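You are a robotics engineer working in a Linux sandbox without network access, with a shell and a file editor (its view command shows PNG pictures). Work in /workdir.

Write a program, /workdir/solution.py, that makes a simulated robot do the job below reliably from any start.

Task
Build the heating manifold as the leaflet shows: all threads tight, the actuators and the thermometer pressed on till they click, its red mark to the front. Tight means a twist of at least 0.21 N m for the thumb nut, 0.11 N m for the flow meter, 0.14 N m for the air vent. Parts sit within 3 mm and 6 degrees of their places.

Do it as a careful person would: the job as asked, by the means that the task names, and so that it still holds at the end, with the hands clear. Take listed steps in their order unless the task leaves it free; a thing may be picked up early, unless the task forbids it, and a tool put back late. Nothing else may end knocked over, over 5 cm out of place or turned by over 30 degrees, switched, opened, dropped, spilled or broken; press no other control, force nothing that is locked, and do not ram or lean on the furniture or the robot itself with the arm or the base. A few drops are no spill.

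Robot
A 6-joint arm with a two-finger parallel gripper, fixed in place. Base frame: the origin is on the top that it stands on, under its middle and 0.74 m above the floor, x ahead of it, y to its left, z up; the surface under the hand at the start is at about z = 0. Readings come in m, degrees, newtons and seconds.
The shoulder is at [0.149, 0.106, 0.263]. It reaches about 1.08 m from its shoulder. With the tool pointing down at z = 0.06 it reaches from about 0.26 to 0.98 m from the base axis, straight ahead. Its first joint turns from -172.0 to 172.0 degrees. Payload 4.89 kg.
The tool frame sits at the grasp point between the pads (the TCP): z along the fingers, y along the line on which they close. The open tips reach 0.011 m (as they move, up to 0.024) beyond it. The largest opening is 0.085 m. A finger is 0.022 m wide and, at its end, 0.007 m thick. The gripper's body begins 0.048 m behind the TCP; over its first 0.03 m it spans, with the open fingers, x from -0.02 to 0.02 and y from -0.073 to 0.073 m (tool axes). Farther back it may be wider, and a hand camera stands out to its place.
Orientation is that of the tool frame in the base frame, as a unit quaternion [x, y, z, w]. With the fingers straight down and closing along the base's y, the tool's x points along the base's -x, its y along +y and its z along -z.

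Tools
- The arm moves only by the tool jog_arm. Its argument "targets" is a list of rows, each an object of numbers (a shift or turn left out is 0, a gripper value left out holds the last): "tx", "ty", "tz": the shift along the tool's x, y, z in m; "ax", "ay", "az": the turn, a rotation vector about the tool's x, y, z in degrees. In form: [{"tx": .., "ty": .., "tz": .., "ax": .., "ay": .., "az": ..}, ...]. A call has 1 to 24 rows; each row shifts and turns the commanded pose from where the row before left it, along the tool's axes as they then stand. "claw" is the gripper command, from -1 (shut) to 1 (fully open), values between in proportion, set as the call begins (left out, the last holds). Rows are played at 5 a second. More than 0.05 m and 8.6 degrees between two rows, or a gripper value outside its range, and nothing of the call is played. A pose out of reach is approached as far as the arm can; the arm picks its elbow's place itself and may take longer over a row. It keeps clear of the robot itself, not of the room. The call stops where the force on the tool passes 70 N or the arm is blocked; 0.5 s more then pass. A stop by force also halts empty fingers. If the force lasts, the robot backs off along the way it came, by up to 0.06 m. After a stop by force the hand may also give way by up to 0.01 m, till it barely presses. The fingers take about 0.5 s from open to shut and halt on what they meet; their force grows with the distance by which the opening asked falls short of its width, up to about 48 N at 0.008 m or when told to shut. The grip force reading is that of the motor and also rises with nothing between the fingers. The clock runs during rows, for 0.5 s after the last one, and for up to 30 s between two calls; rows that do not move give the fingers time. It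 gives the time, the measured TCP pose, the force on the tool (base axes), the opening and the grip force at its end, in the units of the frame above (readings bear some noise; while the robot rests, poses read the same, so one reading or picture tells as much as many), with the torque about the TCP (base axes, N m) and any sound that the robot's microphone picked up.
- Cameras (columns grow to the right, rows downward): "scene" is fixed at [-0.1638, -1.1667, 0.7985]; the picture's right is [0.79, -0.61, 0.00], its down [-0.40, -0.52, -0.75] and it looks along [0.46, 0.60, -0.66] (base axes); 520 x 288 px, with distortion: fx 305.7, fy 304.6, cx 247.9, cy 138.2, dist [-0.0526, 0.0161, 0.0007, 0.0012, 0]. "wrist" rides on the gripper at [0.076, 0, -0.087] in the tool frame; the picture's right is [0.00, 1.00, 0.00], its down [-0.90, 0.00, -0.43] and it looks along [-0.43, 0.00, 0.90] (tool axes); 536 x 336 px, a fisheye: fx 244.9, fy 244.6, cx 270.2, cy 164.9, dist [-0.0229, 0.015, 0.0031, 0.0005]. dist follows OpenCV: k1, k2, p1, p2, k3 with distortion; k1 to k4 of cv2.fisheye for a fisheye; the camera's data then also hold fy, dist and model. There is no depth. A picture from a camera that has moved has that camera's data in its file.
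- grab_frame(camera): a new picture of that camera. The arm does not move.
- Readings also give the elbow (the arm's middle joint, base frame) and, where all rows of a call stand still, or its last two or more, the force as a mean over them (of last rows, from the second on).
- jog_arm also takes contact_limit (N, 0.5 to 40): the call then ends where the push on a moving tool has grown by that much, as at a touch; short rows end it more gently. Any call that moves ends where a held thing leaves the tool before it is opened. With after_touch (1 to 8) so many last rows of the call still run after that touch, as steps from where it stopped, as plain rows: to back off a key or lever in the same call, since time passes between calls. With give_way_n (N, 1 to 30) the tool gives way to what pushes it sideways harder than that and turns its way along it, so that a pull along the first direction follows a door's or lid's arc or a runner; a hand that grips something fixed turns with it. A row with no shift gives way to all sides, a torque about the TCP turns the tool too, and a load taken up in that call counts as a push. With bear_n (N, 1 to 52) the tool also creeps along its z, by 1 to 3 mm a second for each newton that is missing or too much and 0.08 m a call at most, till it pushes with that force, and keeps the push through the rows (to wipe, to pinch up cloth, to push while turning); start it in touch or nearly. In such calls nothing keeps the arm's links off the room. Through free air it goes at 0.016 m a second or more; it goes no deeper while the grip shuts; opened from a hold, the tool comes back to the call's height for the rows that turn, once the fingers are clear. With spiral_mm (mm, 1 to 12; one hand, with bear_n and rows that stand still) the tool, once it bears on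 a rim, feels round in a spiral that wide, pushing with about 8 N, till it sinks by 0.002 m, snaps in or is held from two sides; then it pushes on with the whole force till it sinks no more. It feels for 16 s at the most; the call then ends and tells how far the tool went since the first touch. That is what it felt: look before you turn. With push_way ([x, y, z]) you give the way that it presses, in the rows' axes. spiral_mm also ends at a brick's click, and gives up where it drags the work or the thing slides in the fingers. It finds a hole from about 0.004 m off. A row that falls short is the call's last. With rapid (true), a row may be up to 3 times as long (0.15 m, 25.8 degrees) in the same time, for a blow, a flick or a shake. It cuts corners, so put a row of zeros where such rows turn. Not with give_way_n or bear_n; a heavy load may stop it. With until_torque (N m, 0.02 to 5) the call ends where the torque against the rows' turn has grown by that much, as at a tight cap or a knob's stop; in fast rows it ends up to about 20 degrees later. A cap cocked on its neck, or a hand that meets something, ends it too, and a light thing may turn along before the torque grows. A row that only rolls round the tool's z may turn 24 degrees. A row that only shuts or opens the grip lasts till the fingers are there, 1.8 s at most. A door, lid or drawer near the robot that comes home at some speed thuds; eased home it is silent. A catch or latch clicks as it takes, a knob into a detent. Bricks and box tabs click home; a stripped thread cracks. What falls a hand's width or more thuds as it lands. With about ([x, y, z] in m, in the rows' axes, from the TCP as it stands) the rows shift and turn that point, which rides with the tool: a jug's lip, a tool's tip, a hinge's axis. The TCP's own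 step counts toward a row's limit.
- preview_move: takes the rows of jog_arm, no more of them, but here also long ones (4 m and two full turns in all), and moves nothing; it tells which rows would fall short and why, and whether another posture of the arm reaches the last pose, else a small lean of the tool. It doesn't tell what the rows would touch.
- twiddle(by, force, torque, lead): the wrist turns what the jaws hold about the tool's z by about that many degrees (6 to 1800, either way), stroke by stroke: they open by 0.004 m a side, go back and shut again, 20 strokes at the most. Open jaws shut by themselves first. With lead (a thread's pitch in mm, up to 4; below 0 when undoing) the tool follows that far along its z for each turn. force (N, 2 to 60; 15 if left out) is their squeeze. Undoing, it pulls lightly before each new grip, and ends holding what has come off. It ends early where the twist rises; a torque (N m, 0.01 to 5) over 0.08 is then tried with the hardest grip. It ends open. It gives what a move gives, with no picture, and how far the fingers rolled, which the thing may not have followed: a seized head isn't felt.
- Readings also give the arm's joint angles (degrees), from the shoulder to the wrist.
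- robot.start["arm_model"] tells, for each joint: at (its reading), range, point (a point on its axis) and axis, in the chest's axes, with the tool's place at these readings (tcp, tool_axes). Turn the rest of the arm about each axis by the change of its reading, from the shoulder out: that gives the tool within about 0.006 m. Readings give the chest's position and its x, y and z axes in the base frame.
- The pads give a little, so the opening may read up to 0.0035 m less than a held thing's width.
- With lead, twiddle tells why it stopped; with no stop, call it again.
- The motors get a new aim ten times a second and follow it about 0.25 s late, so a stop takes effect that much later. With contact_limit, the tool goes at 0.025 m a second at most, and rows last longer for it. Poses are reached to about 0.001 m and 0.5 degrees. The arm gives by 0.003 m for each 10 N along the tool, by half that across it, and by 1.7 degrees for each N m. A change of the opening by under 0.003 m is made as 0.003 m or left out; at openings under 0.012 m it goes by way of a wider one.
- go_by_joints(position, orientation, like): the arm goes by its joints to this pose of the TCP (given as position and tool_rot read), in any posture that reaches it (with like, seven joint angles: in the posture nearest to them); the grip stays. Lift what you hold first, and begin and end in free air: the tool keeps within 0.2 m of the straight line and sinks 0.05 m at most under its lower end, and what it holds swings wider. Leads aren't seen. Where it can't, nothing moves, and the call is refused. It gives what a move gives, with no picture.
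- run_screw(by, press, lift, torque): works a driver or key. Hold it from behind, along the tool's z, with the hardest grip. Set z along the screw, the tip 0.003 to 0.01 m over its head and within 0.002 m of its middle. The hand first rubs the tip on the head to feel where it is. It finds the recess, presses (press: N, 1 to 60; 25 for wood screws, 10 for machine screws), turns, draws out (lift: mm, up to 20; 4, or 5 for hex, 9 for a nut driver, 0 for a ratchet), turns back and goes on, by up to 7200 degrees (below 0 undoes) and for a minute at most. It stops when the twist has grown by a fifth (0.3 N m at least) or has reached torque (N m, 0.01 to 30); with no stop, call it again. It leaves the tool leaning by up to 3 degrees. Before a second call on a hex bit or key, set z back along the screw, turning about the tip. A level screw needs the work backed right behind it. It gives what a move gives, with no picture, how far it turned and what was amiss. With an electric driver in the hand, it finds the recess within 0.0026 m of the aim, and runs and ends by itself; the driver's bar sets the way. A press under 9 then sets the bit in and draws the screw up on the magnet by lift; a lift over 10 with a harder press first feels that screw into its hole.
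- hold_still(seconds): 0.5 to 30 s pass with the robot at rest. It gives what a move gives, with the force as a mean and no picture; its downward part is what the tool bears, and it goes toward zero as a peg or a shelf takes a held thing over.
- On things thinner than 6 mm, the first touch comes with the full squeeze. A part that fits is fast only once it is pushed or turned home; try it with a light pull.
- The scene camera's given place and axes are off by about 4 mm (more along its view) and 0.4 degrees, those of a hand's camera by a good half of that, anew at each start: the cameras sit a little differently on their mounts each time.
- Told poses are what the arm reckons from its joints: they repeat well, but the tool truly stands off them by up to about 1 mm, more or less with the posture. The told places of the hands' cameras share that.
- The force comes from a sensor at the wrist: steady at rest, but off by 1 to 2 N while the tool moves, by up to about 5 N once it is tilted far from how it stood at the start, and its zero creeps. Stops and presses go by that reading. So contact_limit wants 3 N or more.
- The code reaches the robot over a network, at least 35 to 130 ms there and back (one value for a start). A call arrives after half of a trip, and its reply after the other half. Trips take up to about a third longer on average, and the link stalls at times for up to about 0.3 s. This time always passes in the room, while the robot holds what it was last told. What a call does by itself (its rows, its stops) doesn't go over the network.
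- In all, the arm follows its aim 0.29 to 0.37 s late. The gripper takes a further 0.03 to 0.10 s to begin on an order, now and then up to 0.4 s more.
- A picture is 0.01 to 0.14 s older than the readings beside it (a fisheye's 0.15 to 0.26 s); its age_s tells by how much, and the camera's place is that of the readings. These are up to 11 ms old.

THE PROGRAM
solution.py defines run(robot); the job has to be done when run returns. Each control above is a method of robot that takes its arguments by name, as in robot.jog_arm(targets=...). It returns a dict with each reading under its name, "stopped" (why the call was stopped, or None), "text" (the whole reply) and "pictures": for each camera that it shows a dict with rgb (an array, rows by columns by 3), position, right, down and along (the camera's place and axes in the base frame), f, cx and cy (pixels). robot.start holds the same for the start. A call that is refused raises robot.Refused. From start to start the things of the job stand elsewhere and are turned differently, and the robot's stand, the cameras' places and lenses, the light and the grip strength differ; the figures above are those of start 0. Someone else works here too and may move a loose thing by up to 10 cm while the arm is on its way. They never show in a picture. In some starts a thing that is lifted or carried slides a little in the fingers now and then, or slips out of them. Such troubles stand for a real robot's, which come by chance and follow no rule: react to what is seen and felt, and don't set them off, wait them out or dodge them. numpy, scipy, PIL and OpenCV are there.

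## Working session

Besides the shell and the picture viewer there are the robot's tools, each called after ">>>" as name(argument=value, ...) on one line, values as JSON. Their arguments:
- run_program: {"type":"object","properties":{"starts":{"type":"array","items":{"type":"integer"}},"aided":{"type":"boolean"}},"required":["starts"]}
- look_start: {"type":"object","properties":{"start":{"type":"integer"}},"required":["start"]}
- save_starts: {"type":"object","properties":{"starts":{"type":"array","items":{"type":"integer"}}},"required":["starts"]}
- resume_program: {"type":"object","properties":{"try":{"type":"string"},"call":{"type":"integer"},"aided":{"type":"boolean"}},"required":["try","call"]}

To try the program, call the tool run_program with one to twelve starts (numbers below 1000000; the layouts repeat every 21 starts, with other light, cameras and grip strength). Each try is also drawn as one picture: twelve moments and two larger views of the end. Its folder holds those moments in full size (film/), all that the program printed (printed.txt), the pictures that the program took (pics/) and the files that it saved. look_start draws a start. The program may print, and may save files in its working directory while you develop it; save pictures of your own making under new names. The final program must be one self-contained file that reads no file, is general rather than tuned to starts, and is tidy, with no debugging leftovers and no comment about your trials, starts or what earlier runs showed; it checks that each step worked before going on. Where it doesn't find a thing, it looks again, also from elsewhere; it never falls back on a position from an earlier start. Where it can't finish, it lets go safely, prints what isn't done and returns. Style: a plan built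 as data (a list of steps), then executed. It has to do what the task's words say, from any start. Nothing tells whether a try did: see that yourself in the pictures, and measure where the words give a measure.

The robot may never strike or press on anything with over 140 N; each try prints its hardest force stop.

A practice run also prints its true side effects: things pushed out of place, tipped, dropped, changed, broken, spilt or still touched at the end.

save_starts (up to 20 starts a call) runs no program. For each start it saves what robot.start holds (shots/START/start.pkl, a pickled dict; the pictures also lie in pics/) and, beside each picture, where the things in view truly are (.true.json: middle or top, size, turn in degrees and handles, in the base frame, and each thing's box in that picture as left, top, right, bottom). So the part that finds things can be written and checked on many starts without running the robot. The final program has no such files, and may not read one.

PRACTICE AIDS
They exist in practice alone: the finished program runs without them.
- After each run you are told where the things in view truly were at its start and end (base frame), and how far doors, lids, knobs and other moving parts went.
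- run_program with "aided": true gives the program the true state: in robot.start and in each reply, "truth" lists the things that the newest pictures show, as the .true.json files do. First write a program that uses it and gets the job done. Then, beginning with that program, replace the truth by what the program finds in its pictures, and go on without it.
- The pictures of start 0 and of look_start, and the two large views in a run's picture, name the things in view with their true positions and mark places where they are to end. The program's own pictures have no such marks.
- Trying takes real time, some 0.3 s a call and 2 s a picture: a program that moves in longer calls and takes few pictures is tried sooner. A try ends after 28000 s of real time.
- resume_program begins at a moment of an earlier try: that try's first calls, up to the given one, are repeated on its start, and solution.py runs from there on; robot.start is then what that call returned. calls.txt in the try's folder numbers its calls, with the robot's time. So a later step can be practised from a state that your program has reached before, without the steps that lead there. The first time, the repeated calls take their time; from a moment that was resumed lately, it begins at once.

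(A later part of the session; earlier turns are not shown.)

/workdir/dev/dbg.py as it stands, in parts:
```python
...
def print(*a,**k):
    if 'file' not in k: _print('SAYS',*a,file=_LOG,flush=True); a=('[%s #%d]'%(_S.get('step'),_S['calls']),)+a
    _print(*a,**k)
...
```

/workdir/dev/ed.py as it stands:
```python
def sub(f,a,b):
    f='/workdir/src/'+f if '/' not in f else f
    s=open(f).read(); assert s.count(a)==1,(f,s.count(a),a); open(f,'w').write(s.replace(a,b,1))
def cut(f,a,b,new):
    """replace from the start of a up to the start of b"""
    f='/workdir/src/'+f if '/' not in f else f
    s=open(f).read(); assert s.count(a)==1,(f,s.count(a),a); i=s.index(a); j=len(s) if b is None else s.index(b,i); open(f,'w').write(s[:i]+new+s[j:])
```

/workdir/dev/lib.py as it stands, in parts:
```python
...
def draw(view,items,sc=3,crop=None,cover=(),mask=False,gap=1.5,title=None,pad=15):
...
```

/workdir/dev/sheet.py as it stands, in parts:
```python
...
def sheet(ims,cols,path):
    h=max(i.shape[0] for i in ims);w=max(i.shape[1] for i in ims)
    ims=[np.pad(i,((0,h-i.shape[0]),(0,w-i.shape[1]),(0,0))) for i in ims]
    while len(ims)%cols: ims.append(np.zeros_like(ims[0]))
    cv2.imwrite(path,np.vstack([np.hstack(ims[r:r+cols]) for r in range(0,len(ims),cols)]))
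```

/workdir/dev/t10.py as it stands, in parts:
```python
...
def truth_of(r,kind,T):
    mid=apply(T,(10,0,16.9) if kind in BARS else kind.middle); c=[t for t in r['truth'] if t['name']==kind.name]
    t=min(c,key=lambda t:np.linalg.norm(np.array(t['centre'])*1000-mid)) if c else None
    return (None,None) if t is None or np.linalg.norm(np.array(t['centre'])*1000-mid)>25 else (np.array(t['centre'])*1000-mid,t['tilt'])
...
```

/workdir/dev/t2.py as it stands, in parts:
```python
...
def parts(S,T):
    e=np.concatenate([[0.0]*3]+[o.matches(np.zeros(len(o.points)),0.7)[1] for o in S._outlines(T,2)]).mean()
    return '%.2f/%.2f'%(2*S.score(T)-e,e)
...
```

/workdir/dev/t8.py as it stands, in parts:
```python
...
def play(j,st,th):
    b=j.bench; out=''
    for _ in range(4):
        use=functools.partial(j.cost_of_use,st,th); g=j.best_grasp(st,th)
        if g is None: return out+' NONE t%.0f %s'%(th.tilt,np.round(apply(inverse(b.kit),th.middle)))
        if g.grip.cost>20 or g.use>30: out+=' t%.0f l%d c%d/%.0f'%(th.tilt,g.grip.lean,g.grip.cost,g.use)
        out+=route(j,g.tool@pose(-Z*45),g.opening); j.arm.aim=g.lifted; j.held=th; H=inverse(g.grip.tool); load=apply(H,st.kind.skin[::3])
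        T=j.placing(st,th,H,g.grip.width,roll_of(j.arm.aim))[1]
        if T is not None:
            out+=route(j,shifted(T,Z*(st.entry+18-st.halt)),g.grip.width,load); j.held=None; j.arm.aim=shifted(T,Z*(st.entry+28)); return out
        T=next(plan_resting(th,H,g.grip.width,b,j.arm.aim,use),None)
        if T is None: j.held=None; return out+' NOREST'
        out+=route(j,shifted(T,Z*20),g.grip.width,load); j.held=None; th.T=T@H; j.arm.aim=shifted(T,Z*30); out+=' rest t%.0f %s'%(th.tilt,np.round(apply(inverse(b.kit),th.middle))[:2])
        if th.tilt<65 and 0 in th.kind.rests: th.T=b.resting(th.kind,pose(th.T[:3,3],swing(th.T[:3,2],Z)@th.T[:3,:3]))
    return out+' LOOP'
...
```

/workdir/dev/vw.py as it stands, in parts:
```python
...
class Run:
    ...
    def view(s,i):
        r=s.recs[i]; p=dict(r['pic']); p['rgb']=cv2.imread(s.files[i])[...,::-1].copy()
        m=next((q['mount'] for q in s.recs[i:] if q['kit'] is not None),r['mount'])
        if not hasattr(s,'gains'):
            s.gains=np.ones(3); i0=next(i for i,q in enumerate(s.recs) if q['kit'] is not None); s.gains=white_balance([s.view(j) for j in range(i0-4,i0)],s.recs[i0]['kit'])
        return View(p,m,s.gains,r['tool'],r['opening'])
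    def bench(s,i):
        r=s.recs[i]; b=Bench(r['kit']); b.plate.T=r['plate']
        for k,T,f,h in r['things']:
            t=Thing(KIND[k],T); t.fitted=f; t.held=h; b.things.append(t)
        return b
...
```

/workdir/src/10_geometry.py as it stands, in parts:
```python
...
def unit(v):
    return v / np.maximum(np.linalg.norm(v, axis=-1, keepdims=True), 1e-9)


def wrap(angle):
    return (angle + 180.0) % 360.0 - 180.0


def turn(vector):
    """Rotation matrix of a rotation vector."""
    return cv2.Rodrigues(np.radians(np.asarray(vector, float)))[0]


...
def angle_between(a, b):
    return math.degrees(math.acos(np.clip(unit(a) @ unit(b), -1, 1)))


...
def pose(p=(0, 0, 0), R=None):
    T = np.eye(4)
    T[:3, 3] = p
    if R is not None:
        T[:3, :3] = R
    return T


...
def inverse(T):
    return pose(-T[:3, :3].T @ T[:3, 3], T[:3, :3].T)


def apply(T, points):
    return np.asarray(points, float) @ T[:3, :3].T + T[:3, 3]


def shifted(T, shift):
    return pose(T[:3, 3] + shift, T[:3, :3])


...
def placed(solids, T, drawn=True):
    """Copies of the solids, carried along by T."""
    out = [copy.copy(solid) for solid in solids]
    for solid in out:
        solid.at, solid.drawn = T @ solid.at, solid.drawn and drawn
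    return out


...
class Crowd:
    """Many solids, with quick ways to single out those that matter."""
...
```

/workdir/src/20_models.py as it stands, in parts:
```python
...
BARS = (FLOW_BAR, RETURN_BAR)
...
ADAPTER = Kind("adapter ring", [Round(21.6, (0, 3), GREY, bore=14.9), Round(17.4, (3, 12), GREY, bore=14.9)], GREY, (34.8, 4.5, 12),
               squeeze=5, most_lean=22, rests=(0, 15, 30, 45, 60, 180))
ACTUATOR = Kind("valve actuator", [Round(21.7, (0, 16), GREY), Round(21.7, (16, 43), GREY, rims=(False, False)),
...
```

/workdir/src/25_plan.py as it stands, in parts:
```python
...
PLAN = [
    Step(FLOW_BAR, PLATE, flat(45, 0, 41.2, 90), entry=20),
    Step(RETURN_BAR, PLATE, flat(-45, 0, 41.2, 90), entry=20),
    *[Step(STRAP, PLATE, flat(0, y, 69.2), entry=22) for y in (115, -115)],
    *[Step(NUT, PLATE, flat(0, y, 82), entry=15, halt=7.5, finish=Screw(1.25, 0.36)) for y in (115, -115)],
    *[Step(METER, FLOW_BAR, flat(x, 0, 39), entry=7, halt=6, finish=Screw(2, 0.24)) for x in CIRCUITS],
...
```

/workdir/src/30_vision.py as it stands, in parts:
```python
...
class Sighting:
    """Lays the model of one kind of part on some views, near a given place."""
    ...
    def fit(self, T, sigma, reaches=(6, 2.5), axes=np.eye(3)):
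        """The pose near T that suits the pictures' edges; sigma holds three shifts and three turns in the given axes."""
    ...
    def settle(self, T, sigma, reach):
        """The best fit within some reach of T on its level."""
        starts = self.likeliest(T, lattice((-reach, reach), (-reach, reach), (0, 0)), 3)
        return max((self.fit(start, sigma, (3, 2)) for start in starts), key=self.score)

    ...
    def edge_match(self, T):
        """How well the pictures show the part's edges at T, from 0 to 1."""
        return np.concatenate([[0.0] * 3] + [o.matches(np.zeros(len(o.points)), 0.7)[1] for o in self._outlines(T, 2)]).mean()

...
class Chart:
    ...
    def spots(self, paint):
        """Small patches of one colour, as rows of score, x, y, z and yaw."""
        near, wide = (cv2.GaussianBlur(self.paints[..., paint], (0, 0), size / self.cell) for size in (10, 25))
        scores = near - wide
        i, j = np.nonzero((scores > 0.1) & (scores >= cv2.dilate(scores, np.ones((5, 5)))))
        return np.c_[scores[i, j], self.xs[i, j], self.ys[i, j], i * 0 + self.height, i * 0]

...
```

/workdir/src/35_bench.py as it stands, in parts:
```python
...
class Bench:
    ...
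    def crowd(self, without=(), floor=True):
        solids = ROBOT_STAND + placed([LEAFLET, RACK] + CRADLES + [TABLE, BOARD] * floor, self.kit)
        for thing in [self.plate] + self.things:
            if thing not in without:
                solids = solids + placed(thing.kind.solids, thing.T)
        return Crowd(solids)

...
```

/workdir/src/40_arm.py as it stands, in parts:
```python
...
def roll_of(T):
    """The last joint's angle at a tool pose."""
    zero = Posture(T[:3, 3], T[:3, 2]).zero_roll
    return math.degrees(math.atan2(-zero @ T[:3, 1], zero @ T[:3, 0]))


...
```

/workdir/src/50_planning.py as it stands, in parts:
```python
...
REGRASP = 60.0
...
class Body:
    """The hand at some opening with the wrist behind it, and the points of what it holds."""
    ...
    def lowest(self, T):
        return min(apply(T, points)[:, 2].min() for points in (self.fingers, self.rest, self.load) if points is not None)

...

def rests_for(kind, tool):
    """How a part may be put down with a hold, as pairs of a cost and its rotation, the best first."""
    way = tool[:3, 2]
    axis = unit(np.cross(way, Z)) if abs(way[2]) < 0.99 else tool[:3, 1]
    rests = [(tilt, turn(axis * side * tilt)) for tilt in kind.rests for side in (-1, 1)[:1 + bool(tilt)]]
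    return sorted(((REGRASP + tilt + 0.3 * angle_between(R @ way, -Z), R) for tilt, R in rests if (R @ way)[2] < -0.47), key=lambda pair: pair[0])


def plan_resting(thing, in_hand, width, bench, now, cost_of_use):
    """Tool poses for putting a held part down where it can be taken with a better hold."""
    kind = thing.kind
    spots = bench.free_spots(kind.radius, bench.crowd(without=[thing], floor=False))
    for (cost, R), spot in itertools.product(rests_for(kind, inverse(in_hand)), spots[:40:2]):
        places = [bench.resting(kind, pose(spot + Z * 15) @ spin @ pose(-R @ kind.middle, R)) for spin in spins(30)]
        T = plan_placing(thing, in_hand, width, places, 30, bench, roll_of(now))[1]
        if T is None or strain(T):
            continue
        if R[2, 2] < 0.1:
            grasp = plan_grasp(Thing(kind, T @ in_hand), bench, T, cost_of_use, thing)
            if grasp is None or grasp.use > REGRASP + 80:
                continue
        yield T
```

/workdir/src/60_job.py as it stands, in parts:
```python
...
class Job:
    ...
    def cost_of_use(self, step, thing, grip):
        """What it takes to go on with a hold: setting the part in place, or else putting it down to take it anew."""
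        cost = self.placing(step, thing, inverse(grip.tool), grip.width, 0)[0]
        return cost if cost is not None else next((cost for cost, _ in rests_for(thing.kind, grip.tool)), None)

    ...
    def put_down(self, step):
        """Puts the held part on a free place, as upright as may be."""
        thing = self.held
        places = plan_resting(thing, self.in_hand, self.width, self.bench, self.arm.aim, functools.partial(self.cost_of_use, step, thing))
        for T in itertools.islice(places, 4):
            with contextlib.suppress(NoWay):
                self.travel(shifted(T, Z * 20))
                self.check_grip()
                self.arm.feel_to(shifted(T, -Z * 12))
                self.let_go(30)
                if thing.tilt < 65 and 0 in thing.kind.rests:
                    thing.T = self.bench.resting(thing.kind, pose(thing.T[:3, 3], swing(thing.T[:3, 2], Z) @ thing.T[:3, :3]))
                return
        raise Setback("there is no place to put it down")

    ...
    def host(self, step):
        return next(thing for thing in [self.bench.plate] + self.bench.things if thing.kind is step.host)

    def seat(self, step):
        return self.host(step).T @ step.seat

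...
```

```bash
cd /workdir/dev; export OMP_NUM_THREADS=1 OPENBLAS_NUM_THREADS=1; timeout 570 python t12.py 2,4,7,10,12,13,15,18 24
```

```text
clamp  n0 t90 [133. -91.] 0s: NONE t90 [133. -91.  24.]
clamp  n1 t180 [-237.   59.] 0s: NONE t180 [-237.   59.    6.]
clamp  n3 t90 [ 40. 199.] 0s: NONE t90 [ 40. 199.  24.]
clamp  n7 t90 [-253.    7.] 0s: NONE t90 [-253.    7.   12.]
clamp  n0 t180 [ -86. -297.] 0s: NONE t180 [ -86. -297.   18.]
clamp  n1 t90 [-246. -132.] 0s: NONE t90 [-246. -132.   12.]
clamp  n2 t180 [-259.   99.] 0s: NONE t180 [-259.   99.    6.]
clamp  n3 t180 [-238.  101.] 0s: NONE t180 [-238.  101.    6.]
clamp  n7 t90 [-213. -277.] 0s: NONE t90 [-213. -277.   12.]
clamp  n9 t180 [-237.   54.] 0s: NONE t180 [-237.   54.    6.]
clamp  n0 t180 [-234. -288.] 0s: NONE t180 [-234. -288.    6.]
clamp  n3 t90 [-242. -308.] 0s: NONE t90 [-242. -308.   12.]
clamp  n7 t90 [-204. -300.] 0s: NONE t90 [-204. -300.   12.]
clamp  n11 t180 [-221. -194.] 0s: NONE t180 [-221. -194.    6.]
flow m n7 t94 [-184. -104.] 4s: t94 l90 c112/150 rest t90 [  0. 250.] t90 l60 c75/78 rest t90 [-225.  -50.] t90 l60 c75/78 rest t90 [-225.  -50.] t90 l60 c75/78 rest t90 
flow m n11 t94 [-14. 183.] 4s: t94 l90 c123/150 rest t90 [225. 400.] t90 l60 c75/78 rest t90 [225. 400.] t90 l60 c75/78 rest t90 [225. 400.] t90 l60 c75/78 rest t90 [225.
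flow m n0 t94 [   4. -279.] 6s: t94 l90 c102/150 rest t90 [  0. 250.] t90 l60 c75/78 rest t90 [  0. 250.] t90 l60 c75/78 rest t90 [  0. 250.] t90 l60 c75/78 rest t90 [  0
thermo n2 t180 [-135.  196.] 3s: t180 l120 c141/138 rest t75 [225. 325.] t75 l75 c90/113 rest t44 [225. 325.] t44 l40 c55/105 rest t44 [225. 325.] t44 l40 c55/105 rest t4
thermo n2 t180 [-226.   20.] 3s: t180 l120 c141/138 rest t75 [225. 325.] t75 l75 c90/113 rest t44 [225. 325.] t44 l40 c55/105 rest t44 [225. 325.] t44 l40 c55/105 rest t4
thermo n11 t180 [-146.  -92.] 4s: t180 l120 c141/138 rest t75 [225. 325.] t75 l75 c90/113 rest t44 [225. 325.] t44 l40 c55/105 rest t44 [225. 325.] t44 l40 c55/105 rest t
thermo n3 t44 [-41. 173.] 4s: NONE t44 [-41. 173.  25.]
adapte n2 t180 [-240.  197.] 1s: t180 l120 c135/138 NOREST
adapte n0 t180 [-105.  173.] 2s: t180 l180 c186/240 rest t180 [-225.  -50.] t180 l120 c135/138 NOREST
adapte n1 t180 [ 109. -240.] 3s: t180 l150 c156/249 rest t180 [-225. -100.] t180 l120 c135/138 NOREST
adapte n7 t180 [-191. -278.] 1s: t180 l120 c135/138 NOREST
adapte n18 t180 [  96. -342.] 4s: t180 l135 c141/254 rest t180 [-225.    0.] t180 l120 c135/138 NOREST
{(2, 90): '7/7', (2, 180): '7/7', (2, 0): '0/10', (4, 90): '0/9', (4, 67): '0/10', (4, 0): '0/4', (4, 180): '0/1', (7, 94): '3/24', (10, 90): '0/12', (10, 0): '0/12', (12, 82): '0/24', (13, 44): '1/9', (13, 180): '3/15', (15, 180): '5/12', (15, 0): '0/12', (18, 90): '0/14', (18, 0): '0/10'}
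```

```bash
cd /workdir/dev; export OMP_NUM_THREADS=1 OPENBLAS_NUM_THREADS=1; cat > e.py <<'E'
from ed import *
cut('50_planning.py','def rests_for(','def plan_resting','''def rests_for(kind, tool, width):
    """How a part may be put down with a hold, as pairs of a cost and its rotation, the best first."""
    way, rests = tool[:3, 2], []
    axis = unit(np.cross(way, Z)) if abs(way[2]) < 0.99 else tool[:3, 1]
    for tilt in kind.rests:
        for R in (turn(axis * side * tilt) for side in (-1, 1)[:1 + bool(tilt)]):
            if (R @ way)[2] < -0.47 and Body(width + 8).lowest(pose(R=R) @ tool) > np.min(kind.skin @ R[2]) + 1.5:
                rests.append((REGRASP + tilt + 0.3 * angle_between(R @ way, -Z), R))
    return sorted(rests, key=lambda pair: pair[0])


''')
sub('50_planning.py','rests_for(kind, inverse(in_hand))','rests_for(kind, inverse(in_hand), width)')
sub('60_job.py','rests_for(thing.kind, grip.tool)','rests_for(thing.kind, grip.tool, grip.width)')
E
python e.py; timeout 570 python t12.py 4,7,10,12,13,15,18 24; python t8.py 0 1 2 3 4 6 7 9 11 15 17 18 19
```

```text
flow m n0 t94 [-25. 198.] 8s: t94 l90 c105/150 NOREST
flow m n0 t94 [-40. 192.] 9s: t94 l90 c105/150 NOREST
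flow m n11 t94 [-14. 183.] 9s: t94 l90 c123/150 NOREST
thermo n2 t180 [-135.  196.] 3s: t180 l120 c141/148 rest t75 [225. 325.] t75 l75 c90/113 rest t44 [225. 325.] t44 l40 c55/105 rest t44 [225. 325.] t44 l40 c55/105 rest t4
thermo n2 t180 [-226.   20.] 3s: t180 l120 c141/148 rest t75 [225. 325.] t75 l75 c90/113 rest t44 [225. 325.] t44 l40 c55/105 rest t44 [225. 325.] t44 l40 c55/105 rest t4
thermo n11 t180 [-146.  -92.] 4s: t180 l120 c141/148 rest t75 [225. 325.] t75 l75 c90/113 rest t44 [225. 325.] t44 l40 c55/105 rest t44 [225. 325.] t44 l40 c55/105 rest t
thermo n3 t44 [-41. 173.] 5s: NONE t44 [-41. 173.  25.]
adapte n0 t180 [ -17. -270.] 11s: t180 l135 c141/254 NOREST
adapte n1 t180 [  89. -350.] 10s: t180 l135 c141/254 NOREST
adapte n2 t180 [-240.  197.] 14s: t180 l135 c156/254 NOREST
adapte n3 t180 [145. 159.] 10s: t180 l135 c141/254 NOREST
adapte n11 t180 [-124. -126.] 12s: t180 l135 c141/254 NOREST
adapte n0 t180 [-105.  173.] 15s: t180 l180 c186/240 NOREST
adapte n1 t180 [ 109. -240.] 14s: t180 l150 c156/249 NOREST
adapte n2 t180 [-221. -333.] 14s: t180 l150 c156/249 NOREST
adapte n0 t180 [ 146. -273.] 11s: t180 l135 c141/254 NOREST
adapte n3 t180 [ -16. -305.] 10s: t180 l135 c141/254 NOREST
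adapte n7 t180 [-191. -278.] 11s: t180 l135 c141/254 NOREST
adapte n18 t180 [  96. -342.] 20s: t180 l135 c141/254 NOREST
{(4, 90): '0/9', (4, 67): '0/10', (4, 0): '0/4', (4, 180): '0/1', (7, 94): '3/24', (10, 90): '0/12', (10, 0): '0/12', (12, 82): '0/24', (13, 44): '1/9', (13, 180): '3/15', (15, 180): '12/12', (15, 0): '0/12', (18, 90): '0/14', (18, 0): '0/10'}
0 3 s clamp  t0 l20 c26/2 | thumb  t19 l40 c40/72 rest t0 [  0. 250.]
1 4 s clamp  t0 l30 c30/2 | clamp  t10 l0 c22/2 | lock r t90 l75 c81/93 rest t15 [-225. -100.]
2 3 s clamp  t0 l30 c30/1
3 4 s clamp  t0 l20 c26/2 | lock r t90 l75 c75/93 rest t15 [-225.  -75.] | adapte t0 l30 c45/69 rest t0 [-225.  -75.]
4 3 s clamp  t0 l20 c26/2 | thumb  t68 l75 c108/104 rest t30 [  0. 250.]
6 3 s clamp  t0 l20 c26/2 | adapte t28 l40 c40/72 rest t0 [-225.  -50.]
7 2 s clamp  t0 l20 c26/2 | valve  t0 l30 c30/0
9 4 s clamp  t7 l0 c22/2 | lock r t87 l120 c120/159 rest t90 [-225.    0.] t90 l30 c45/4
11 4 s clamp  t0 l30 c30/1 | clamp  t7 l0 c22/2 | thumb  t60 l40 c40/72 rest t0 [225. 325.]
15 3 s clamp  t7 l40 c46/2 | lock r t86 l60 c60/3
17 3 s clamp  t0 l20 c26/2 | thumb  t0 l20 c35/0 | lock r t87 l105 c105/154 rest t90 [-225.  -50.] t90 l60 c60/3
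18 4 s clamp  t0 l20 c26/2 | clamp  t6 l0 c22/2 | lock r t88 l40 c40/1 | lock r t87 l90 c121/150 rest t90 [-225.    0.] t90 l50 c50/0
19 3 s clamp  t5 l30 c48/2 | thumb  t90 l75 c81/93 rest t15 [  0. 250.]
```

```bash
cd /workdir/dev; export OMP_NUM_THREADS=1 OPENBLAS_NUM_THREADS=1; cat > e.py <<'E'
from ed import *
sub('20_models.py','rests=(0, 15, 30, 45, 60, 180))','rests=(0, 15, 30, 45, 60, 70, 180))')
sub('50_planning.py','''    for (cost, R), spot in itertools.product(rests_for(kind, inverse(in_hand), width), spots[:40:2]):''','''    for (cost, R), (k, spot) in itertools.product(rests_for(kind, inverse(in_hand), width), enumerate(spots[:40:2])):''')
sub('50_planning.py','30, bench, roll_of(now))[1]','30, bench, wrap(roll_of(now) + 100 * k))[1]')
sub('50_planning.py','grasp.use > REGRASP + 80','grasp.use >= REGRASP + 90')
sub('60_job.py','thing.tilt < 65','thing.tilt < 75')
sub('/workdir/dev/t8.py','th.tilt<65','th.tilt<75')
E
python e.py; timeout 570 python t12.py 7,15 24
```

```text
adapte n2 t180 [-240.  197.] 1s: t180 l120 c135/145 NOROUTE rest t70 [225. 325.]
{(7, 94): '0/24', (15, 180): '1/12', (15, 0): '0/12'}
```

```bash
cd /workdir/dev; export OMP_NUM_THREADS=1 OPENBLAS_NUM_THREADS=1; cat > t13.py <<'E'
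# host regression
from t10 import *
stats={}; rng=np.random.default_rng(0)
for n in sys.argv[1:]:
    R=Run(n); out=[]
    for i,r in enumerate(R.recs):
        if r['who']!='insert': continue
        st=PLAN[r['step']]; v=R.view(i); b=R.bench(i); held=[t for t in b.things if t.held][0]; host=next(t for t in [b.plate]+b.things if t.kind is st.host)
        others=Crowd(b.crowd(without=[host,held],floor=False).solids+placed(st.kind.solids,v.tool@r['in_hand']))
        S=Sighting([v],host.kind,host.T,others); sig=(1.5,1.5,0,0,0,0.5); T=S.fit(host.T,sig,(4,2.5)); p=apply(host.T,st.seat[:3,3])
        Q=S.settle(host.T,sig,7); a=rng.uniform(0,360); W=S.settle(shifted(host.T,turn(Z*a)@X*rng.uniform(14,60)),sig,7); N=S.settle(shifted(host.T,turn(Z*a)@X*5),sig,7)
        d=lambda A:np.linalg.norm(apply(A,st.seat[:3,3])-apply(T,st.seat[:3,3]))
        stats.setdefault(st.kind.name,[]).append((S.edge_match(T),S.edge_match(W),d(Q),d(N),d(host.T)))
for k,v in stats.items():
    v=np.array(v); print('%-14s %d right %.2f/%.2f wrong %.2f/%.2f dQ %.1f/%.1f dN %.1f/%.1f moved %.1f/%.1f'%(k,len(v),np.median(v[:,0]),v[:,0].min(),*[f(v[:,c]) for c in (1,2,3,4) for f in (np.median,np.max)]))
E
python t13.py 016_start0 016_start1 016_start2 016_start3 016_start4 016_start5 016_start9 016_start13 015_start7 015_start13 015_start1
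```

```text
flow bar       12 right 0.64/0.54 wrong 0.25/0.35 dQ 0.0/0.3 dN 0.1/0.2 moved 0.4/1.1
return bar     11 right 0.72/0.61 wrong 0.18/0.47 dQ 0.0/0.1 dN 0.0/0.1 moved 0.6/1.1
clamp strap    22 right 0.70/0.54 wrong 0.22/0.50 dQ 0.0/1.5 dN 0.0/0.2 moved 0.9/1.9
thumb nut      21 right 0.68/0.53 wrong 0.23/0.47 dQ 0.0/0.2 dN 0.0/0.3 moved 0.9/2.4
flow meter     38 right 0.65/0.49 wrong 0.20/0.48 dQ 0.0/0.3 dN 0.0/0.3 moved 0.5/2.0
lock ring      26 right 0.55/0.46 wrong 0.27/0.49 dQ 0.1/2.8 dN 0.1/0.9 moved 0.5/1.5
air vent       12 right 0.64/0.53 wrong 0.24/0.45 dQ 0.0/0.2 dN 0.0/0.1 moved 1.0/2.5
thermometer    7 right 0.50/0.40 wrong 0.29/0.40 dQ 0.1/3.3 dN 0.1/3.2 moved 1.1/1.8
adapter ring   20 right 0.58/0.37 wrong 0.22/0.38 dQ 0.1/3.4 dN 0.1/3.4 moved 0.7/2.3
valve actuator 15 right 0.59/0.38 wrong 0.25/0.49 dQ 0.1/7.8 dN 0.2/4.8 moved 0.7/1.7
```

```bash
cd /workdir/dev; export OMP_NUM_THREADS=1 OPENBLAS_NUM_THREADS=1; cat > e.py <<'E'
from ed import *
sub('/workdir/dev/t13.py',"        stats.setdefault","""        if d(Q)>1 or S.edge_match(T)<0.45: print(n,i,st.kind.name,*['%s %s'%(parts(S,A),np.round(truth_of(r,host.kind,A)[0],1) if host.kind in BARS else '') for A in (host.T,T,Q)],sep=' | ')
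        stats.setdefault""")
E
python e.py; python t13.py 016_start0 016_start1 016_start2 016_start3 016_start4 016_start5 016_start9 016_start13 015_start7 015_start13 015_start1 | grep '|'
```

```text
016_start5 | 57 | lock ring | 0.50/0.51 [-1.   0.2 -0. ] | 0.53/0.64 [-0.5  0.2 -0. ] | 0.58/0.57 [ 2.  -0.5 -0. ]
016_start5 | 66 | adapter ring | 0.65/0.34 [-0.1 -1.6 -2. ] | 0.62/0.38 [-0.4 -2.6 -2. ] | 0.69/0.48 [-0.4  0.7 -2. ]
016_start5 | 69 | adapter ring | 0.70/0.29 [-0.4 -2.7 -2. ] | 0.72/0.41 [ 0.5 -2.4 -2. ] | 0.73/0.50 [ 0.6  0.5 -2. ]
016_start5 | 70 | adapter ring | 0.69/0.30 [ 0.6 -2.4 -2. ] | 0.71/0.37 [-0.1 -1.1 -2. ] | 0.76/0.51 [-0.3  0.4 -2. ]
016_start5 | 82 | valve actuator | 0.50/0.33 [ 1.   0.6 -2. ] | 0.47/0.38 [ 0.9  0.2 -2. ] | 0.34/0.55 [ 2.5 -2.2 -2. ]
016_start9 | 57 | adapter ring | 0.65/0.35 [ 1.6 -1.7 -2.1] | 0.62/0.46 [ 2.9 -2.1 -2.1] | 0.68/0.55 [ 0.5  0.2 -2.1]
016_start9 | 69 | valve actuator | 0.39/0.44 [ 1.4 -1.4 -2.1] | 0.33/0.49 [ 2.1 -1.7 -2.1] | 0.39/0.53 [ 0.5  0.1 -2.1]
016_start13 | 21 | clamp strap | 0.64/0.55  | 0.63/0.64  | 0.65/0.62 
015_start7 | 73 | thermometer | 0.50/0.31 [-1.9  1.4 -0.7] | 0.49/0.45 [-1.7  2.3 -0.7] | 0.54/0.52 [-1.  -1.  -0.7]
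015_start7 | 74 | thermometer | 0.53/0.39 [-1.6  2.1 -0.7] | 0.53/0.40 [-0.7  2.3 -0.7] | 0.55/0.44 [-1.2 -1.  -0.7]
015_start7 | 93 | valve actuator | 0.31/0.47 [-0.7 -0.3 -2.9] | 0.27/0.60 [-1.2  0.5 -2.9] | 0.42/0.54 [-1.2 -7.3 -2.9]
```

```bash
cd /workdir/dev; export OMP_NUM_THREADS=1 OPENBLAS_NUM_THREADS=1; cat > a.py <<'E'
from t10 import *
ims=[]
for n,i in (('016_start5',82),('016_start5',66),('015_start7',74)):
    R=Run(n); r=R.recs[i]; st=PLAN[r['step']]; v=R.view(i); b=R.bench(i); held=[t for t in b.things if t.held][0]; host=next(t for t in [b.plate]+b.things if t.kind is st.host)
    others=Crowd(b.crowd(without=[host,held],floor=False).solids+placed(st.kind.solids,v.tool@r['in_hand']))
    S=Sighting([v],host.kind,host.T,others); sig=(1.5,1.5,0,0,0,0.5); T=S.fit(host.T,sig,(4,2.5));Q=S.settle(host.T,sig,7)
    ims+=[draw(v,[(host.kind.solids,A)],sc=2.2,gap=4,cover=S.covers[0],crop=(0,260,90,450)) for A in (T,Q)]
sheet(ims,2,'../v/s0.png')
E
python a.py
```

```text
(no output)
```

View /workdir/v/s0.png

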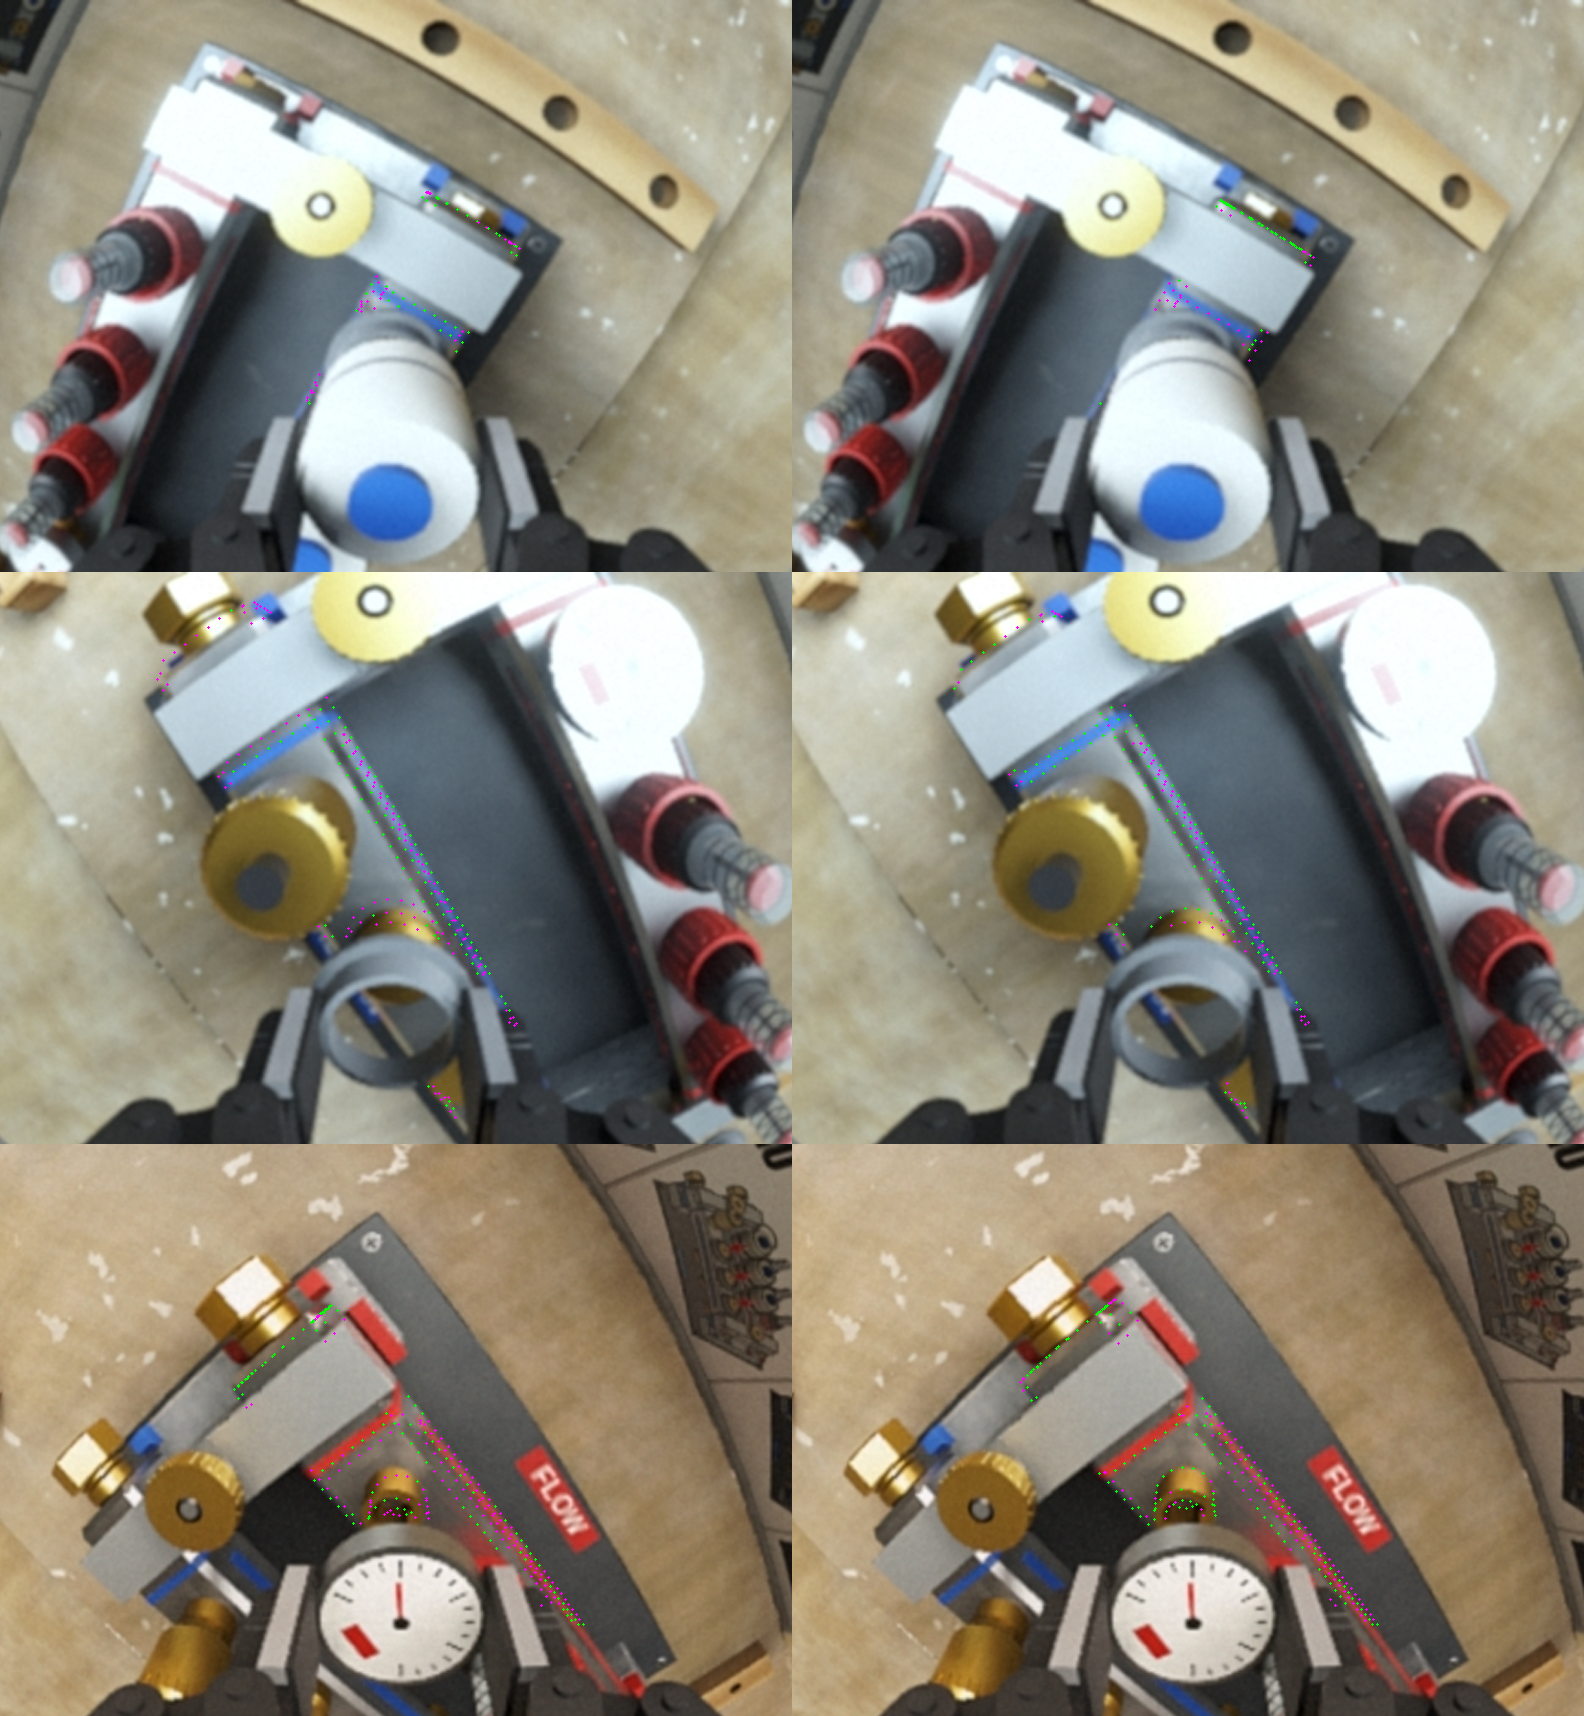

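```bash
cd /workdir; ls; wc -l src/*.py; ls dev; cat dev/mk.sh
```

```text
__pycache__
dev
pics
runs
shots
solution.py
src
start0
v
   12 src/00_head.py
  242 src/10_geometry.py
  109 src/20_models.py
   24 src/25_plan.py
  362 src/30_vision.py
  208 src/35_bench.py
  207 src/40_arm.py
  186 src/50_planning.py
  384 src/60_job.py
 1734 total
a.py
a1.py
ba.py
base.py
cal.pkl
cal.py
cam.py
cams004.pkl
data.py
dbg.py
e.py
e1.py
e2.py
e3.py
e4.py
e5.py
e6.py
e7.py
e8.py
ed.py
f1.py
fit1.py
fit2.py
fit3.py
leaf.py
lg.sh
lib.py
meas.py
mk.sh
prev.py
sets.py
sheet.py
show.py
sv.py
t1.py
t10.py
t11.py
t12.py
t13.py
t2.py
t3.py
t4.py
t5.py
t6.py
t7.py
t8.py
t9.py
vw.py
x_spiral.py
#!/bin/sh
cd /workdir; for f in src/*.py "$@"; do cat $f; printf '\n\n'; done > solution.py
```

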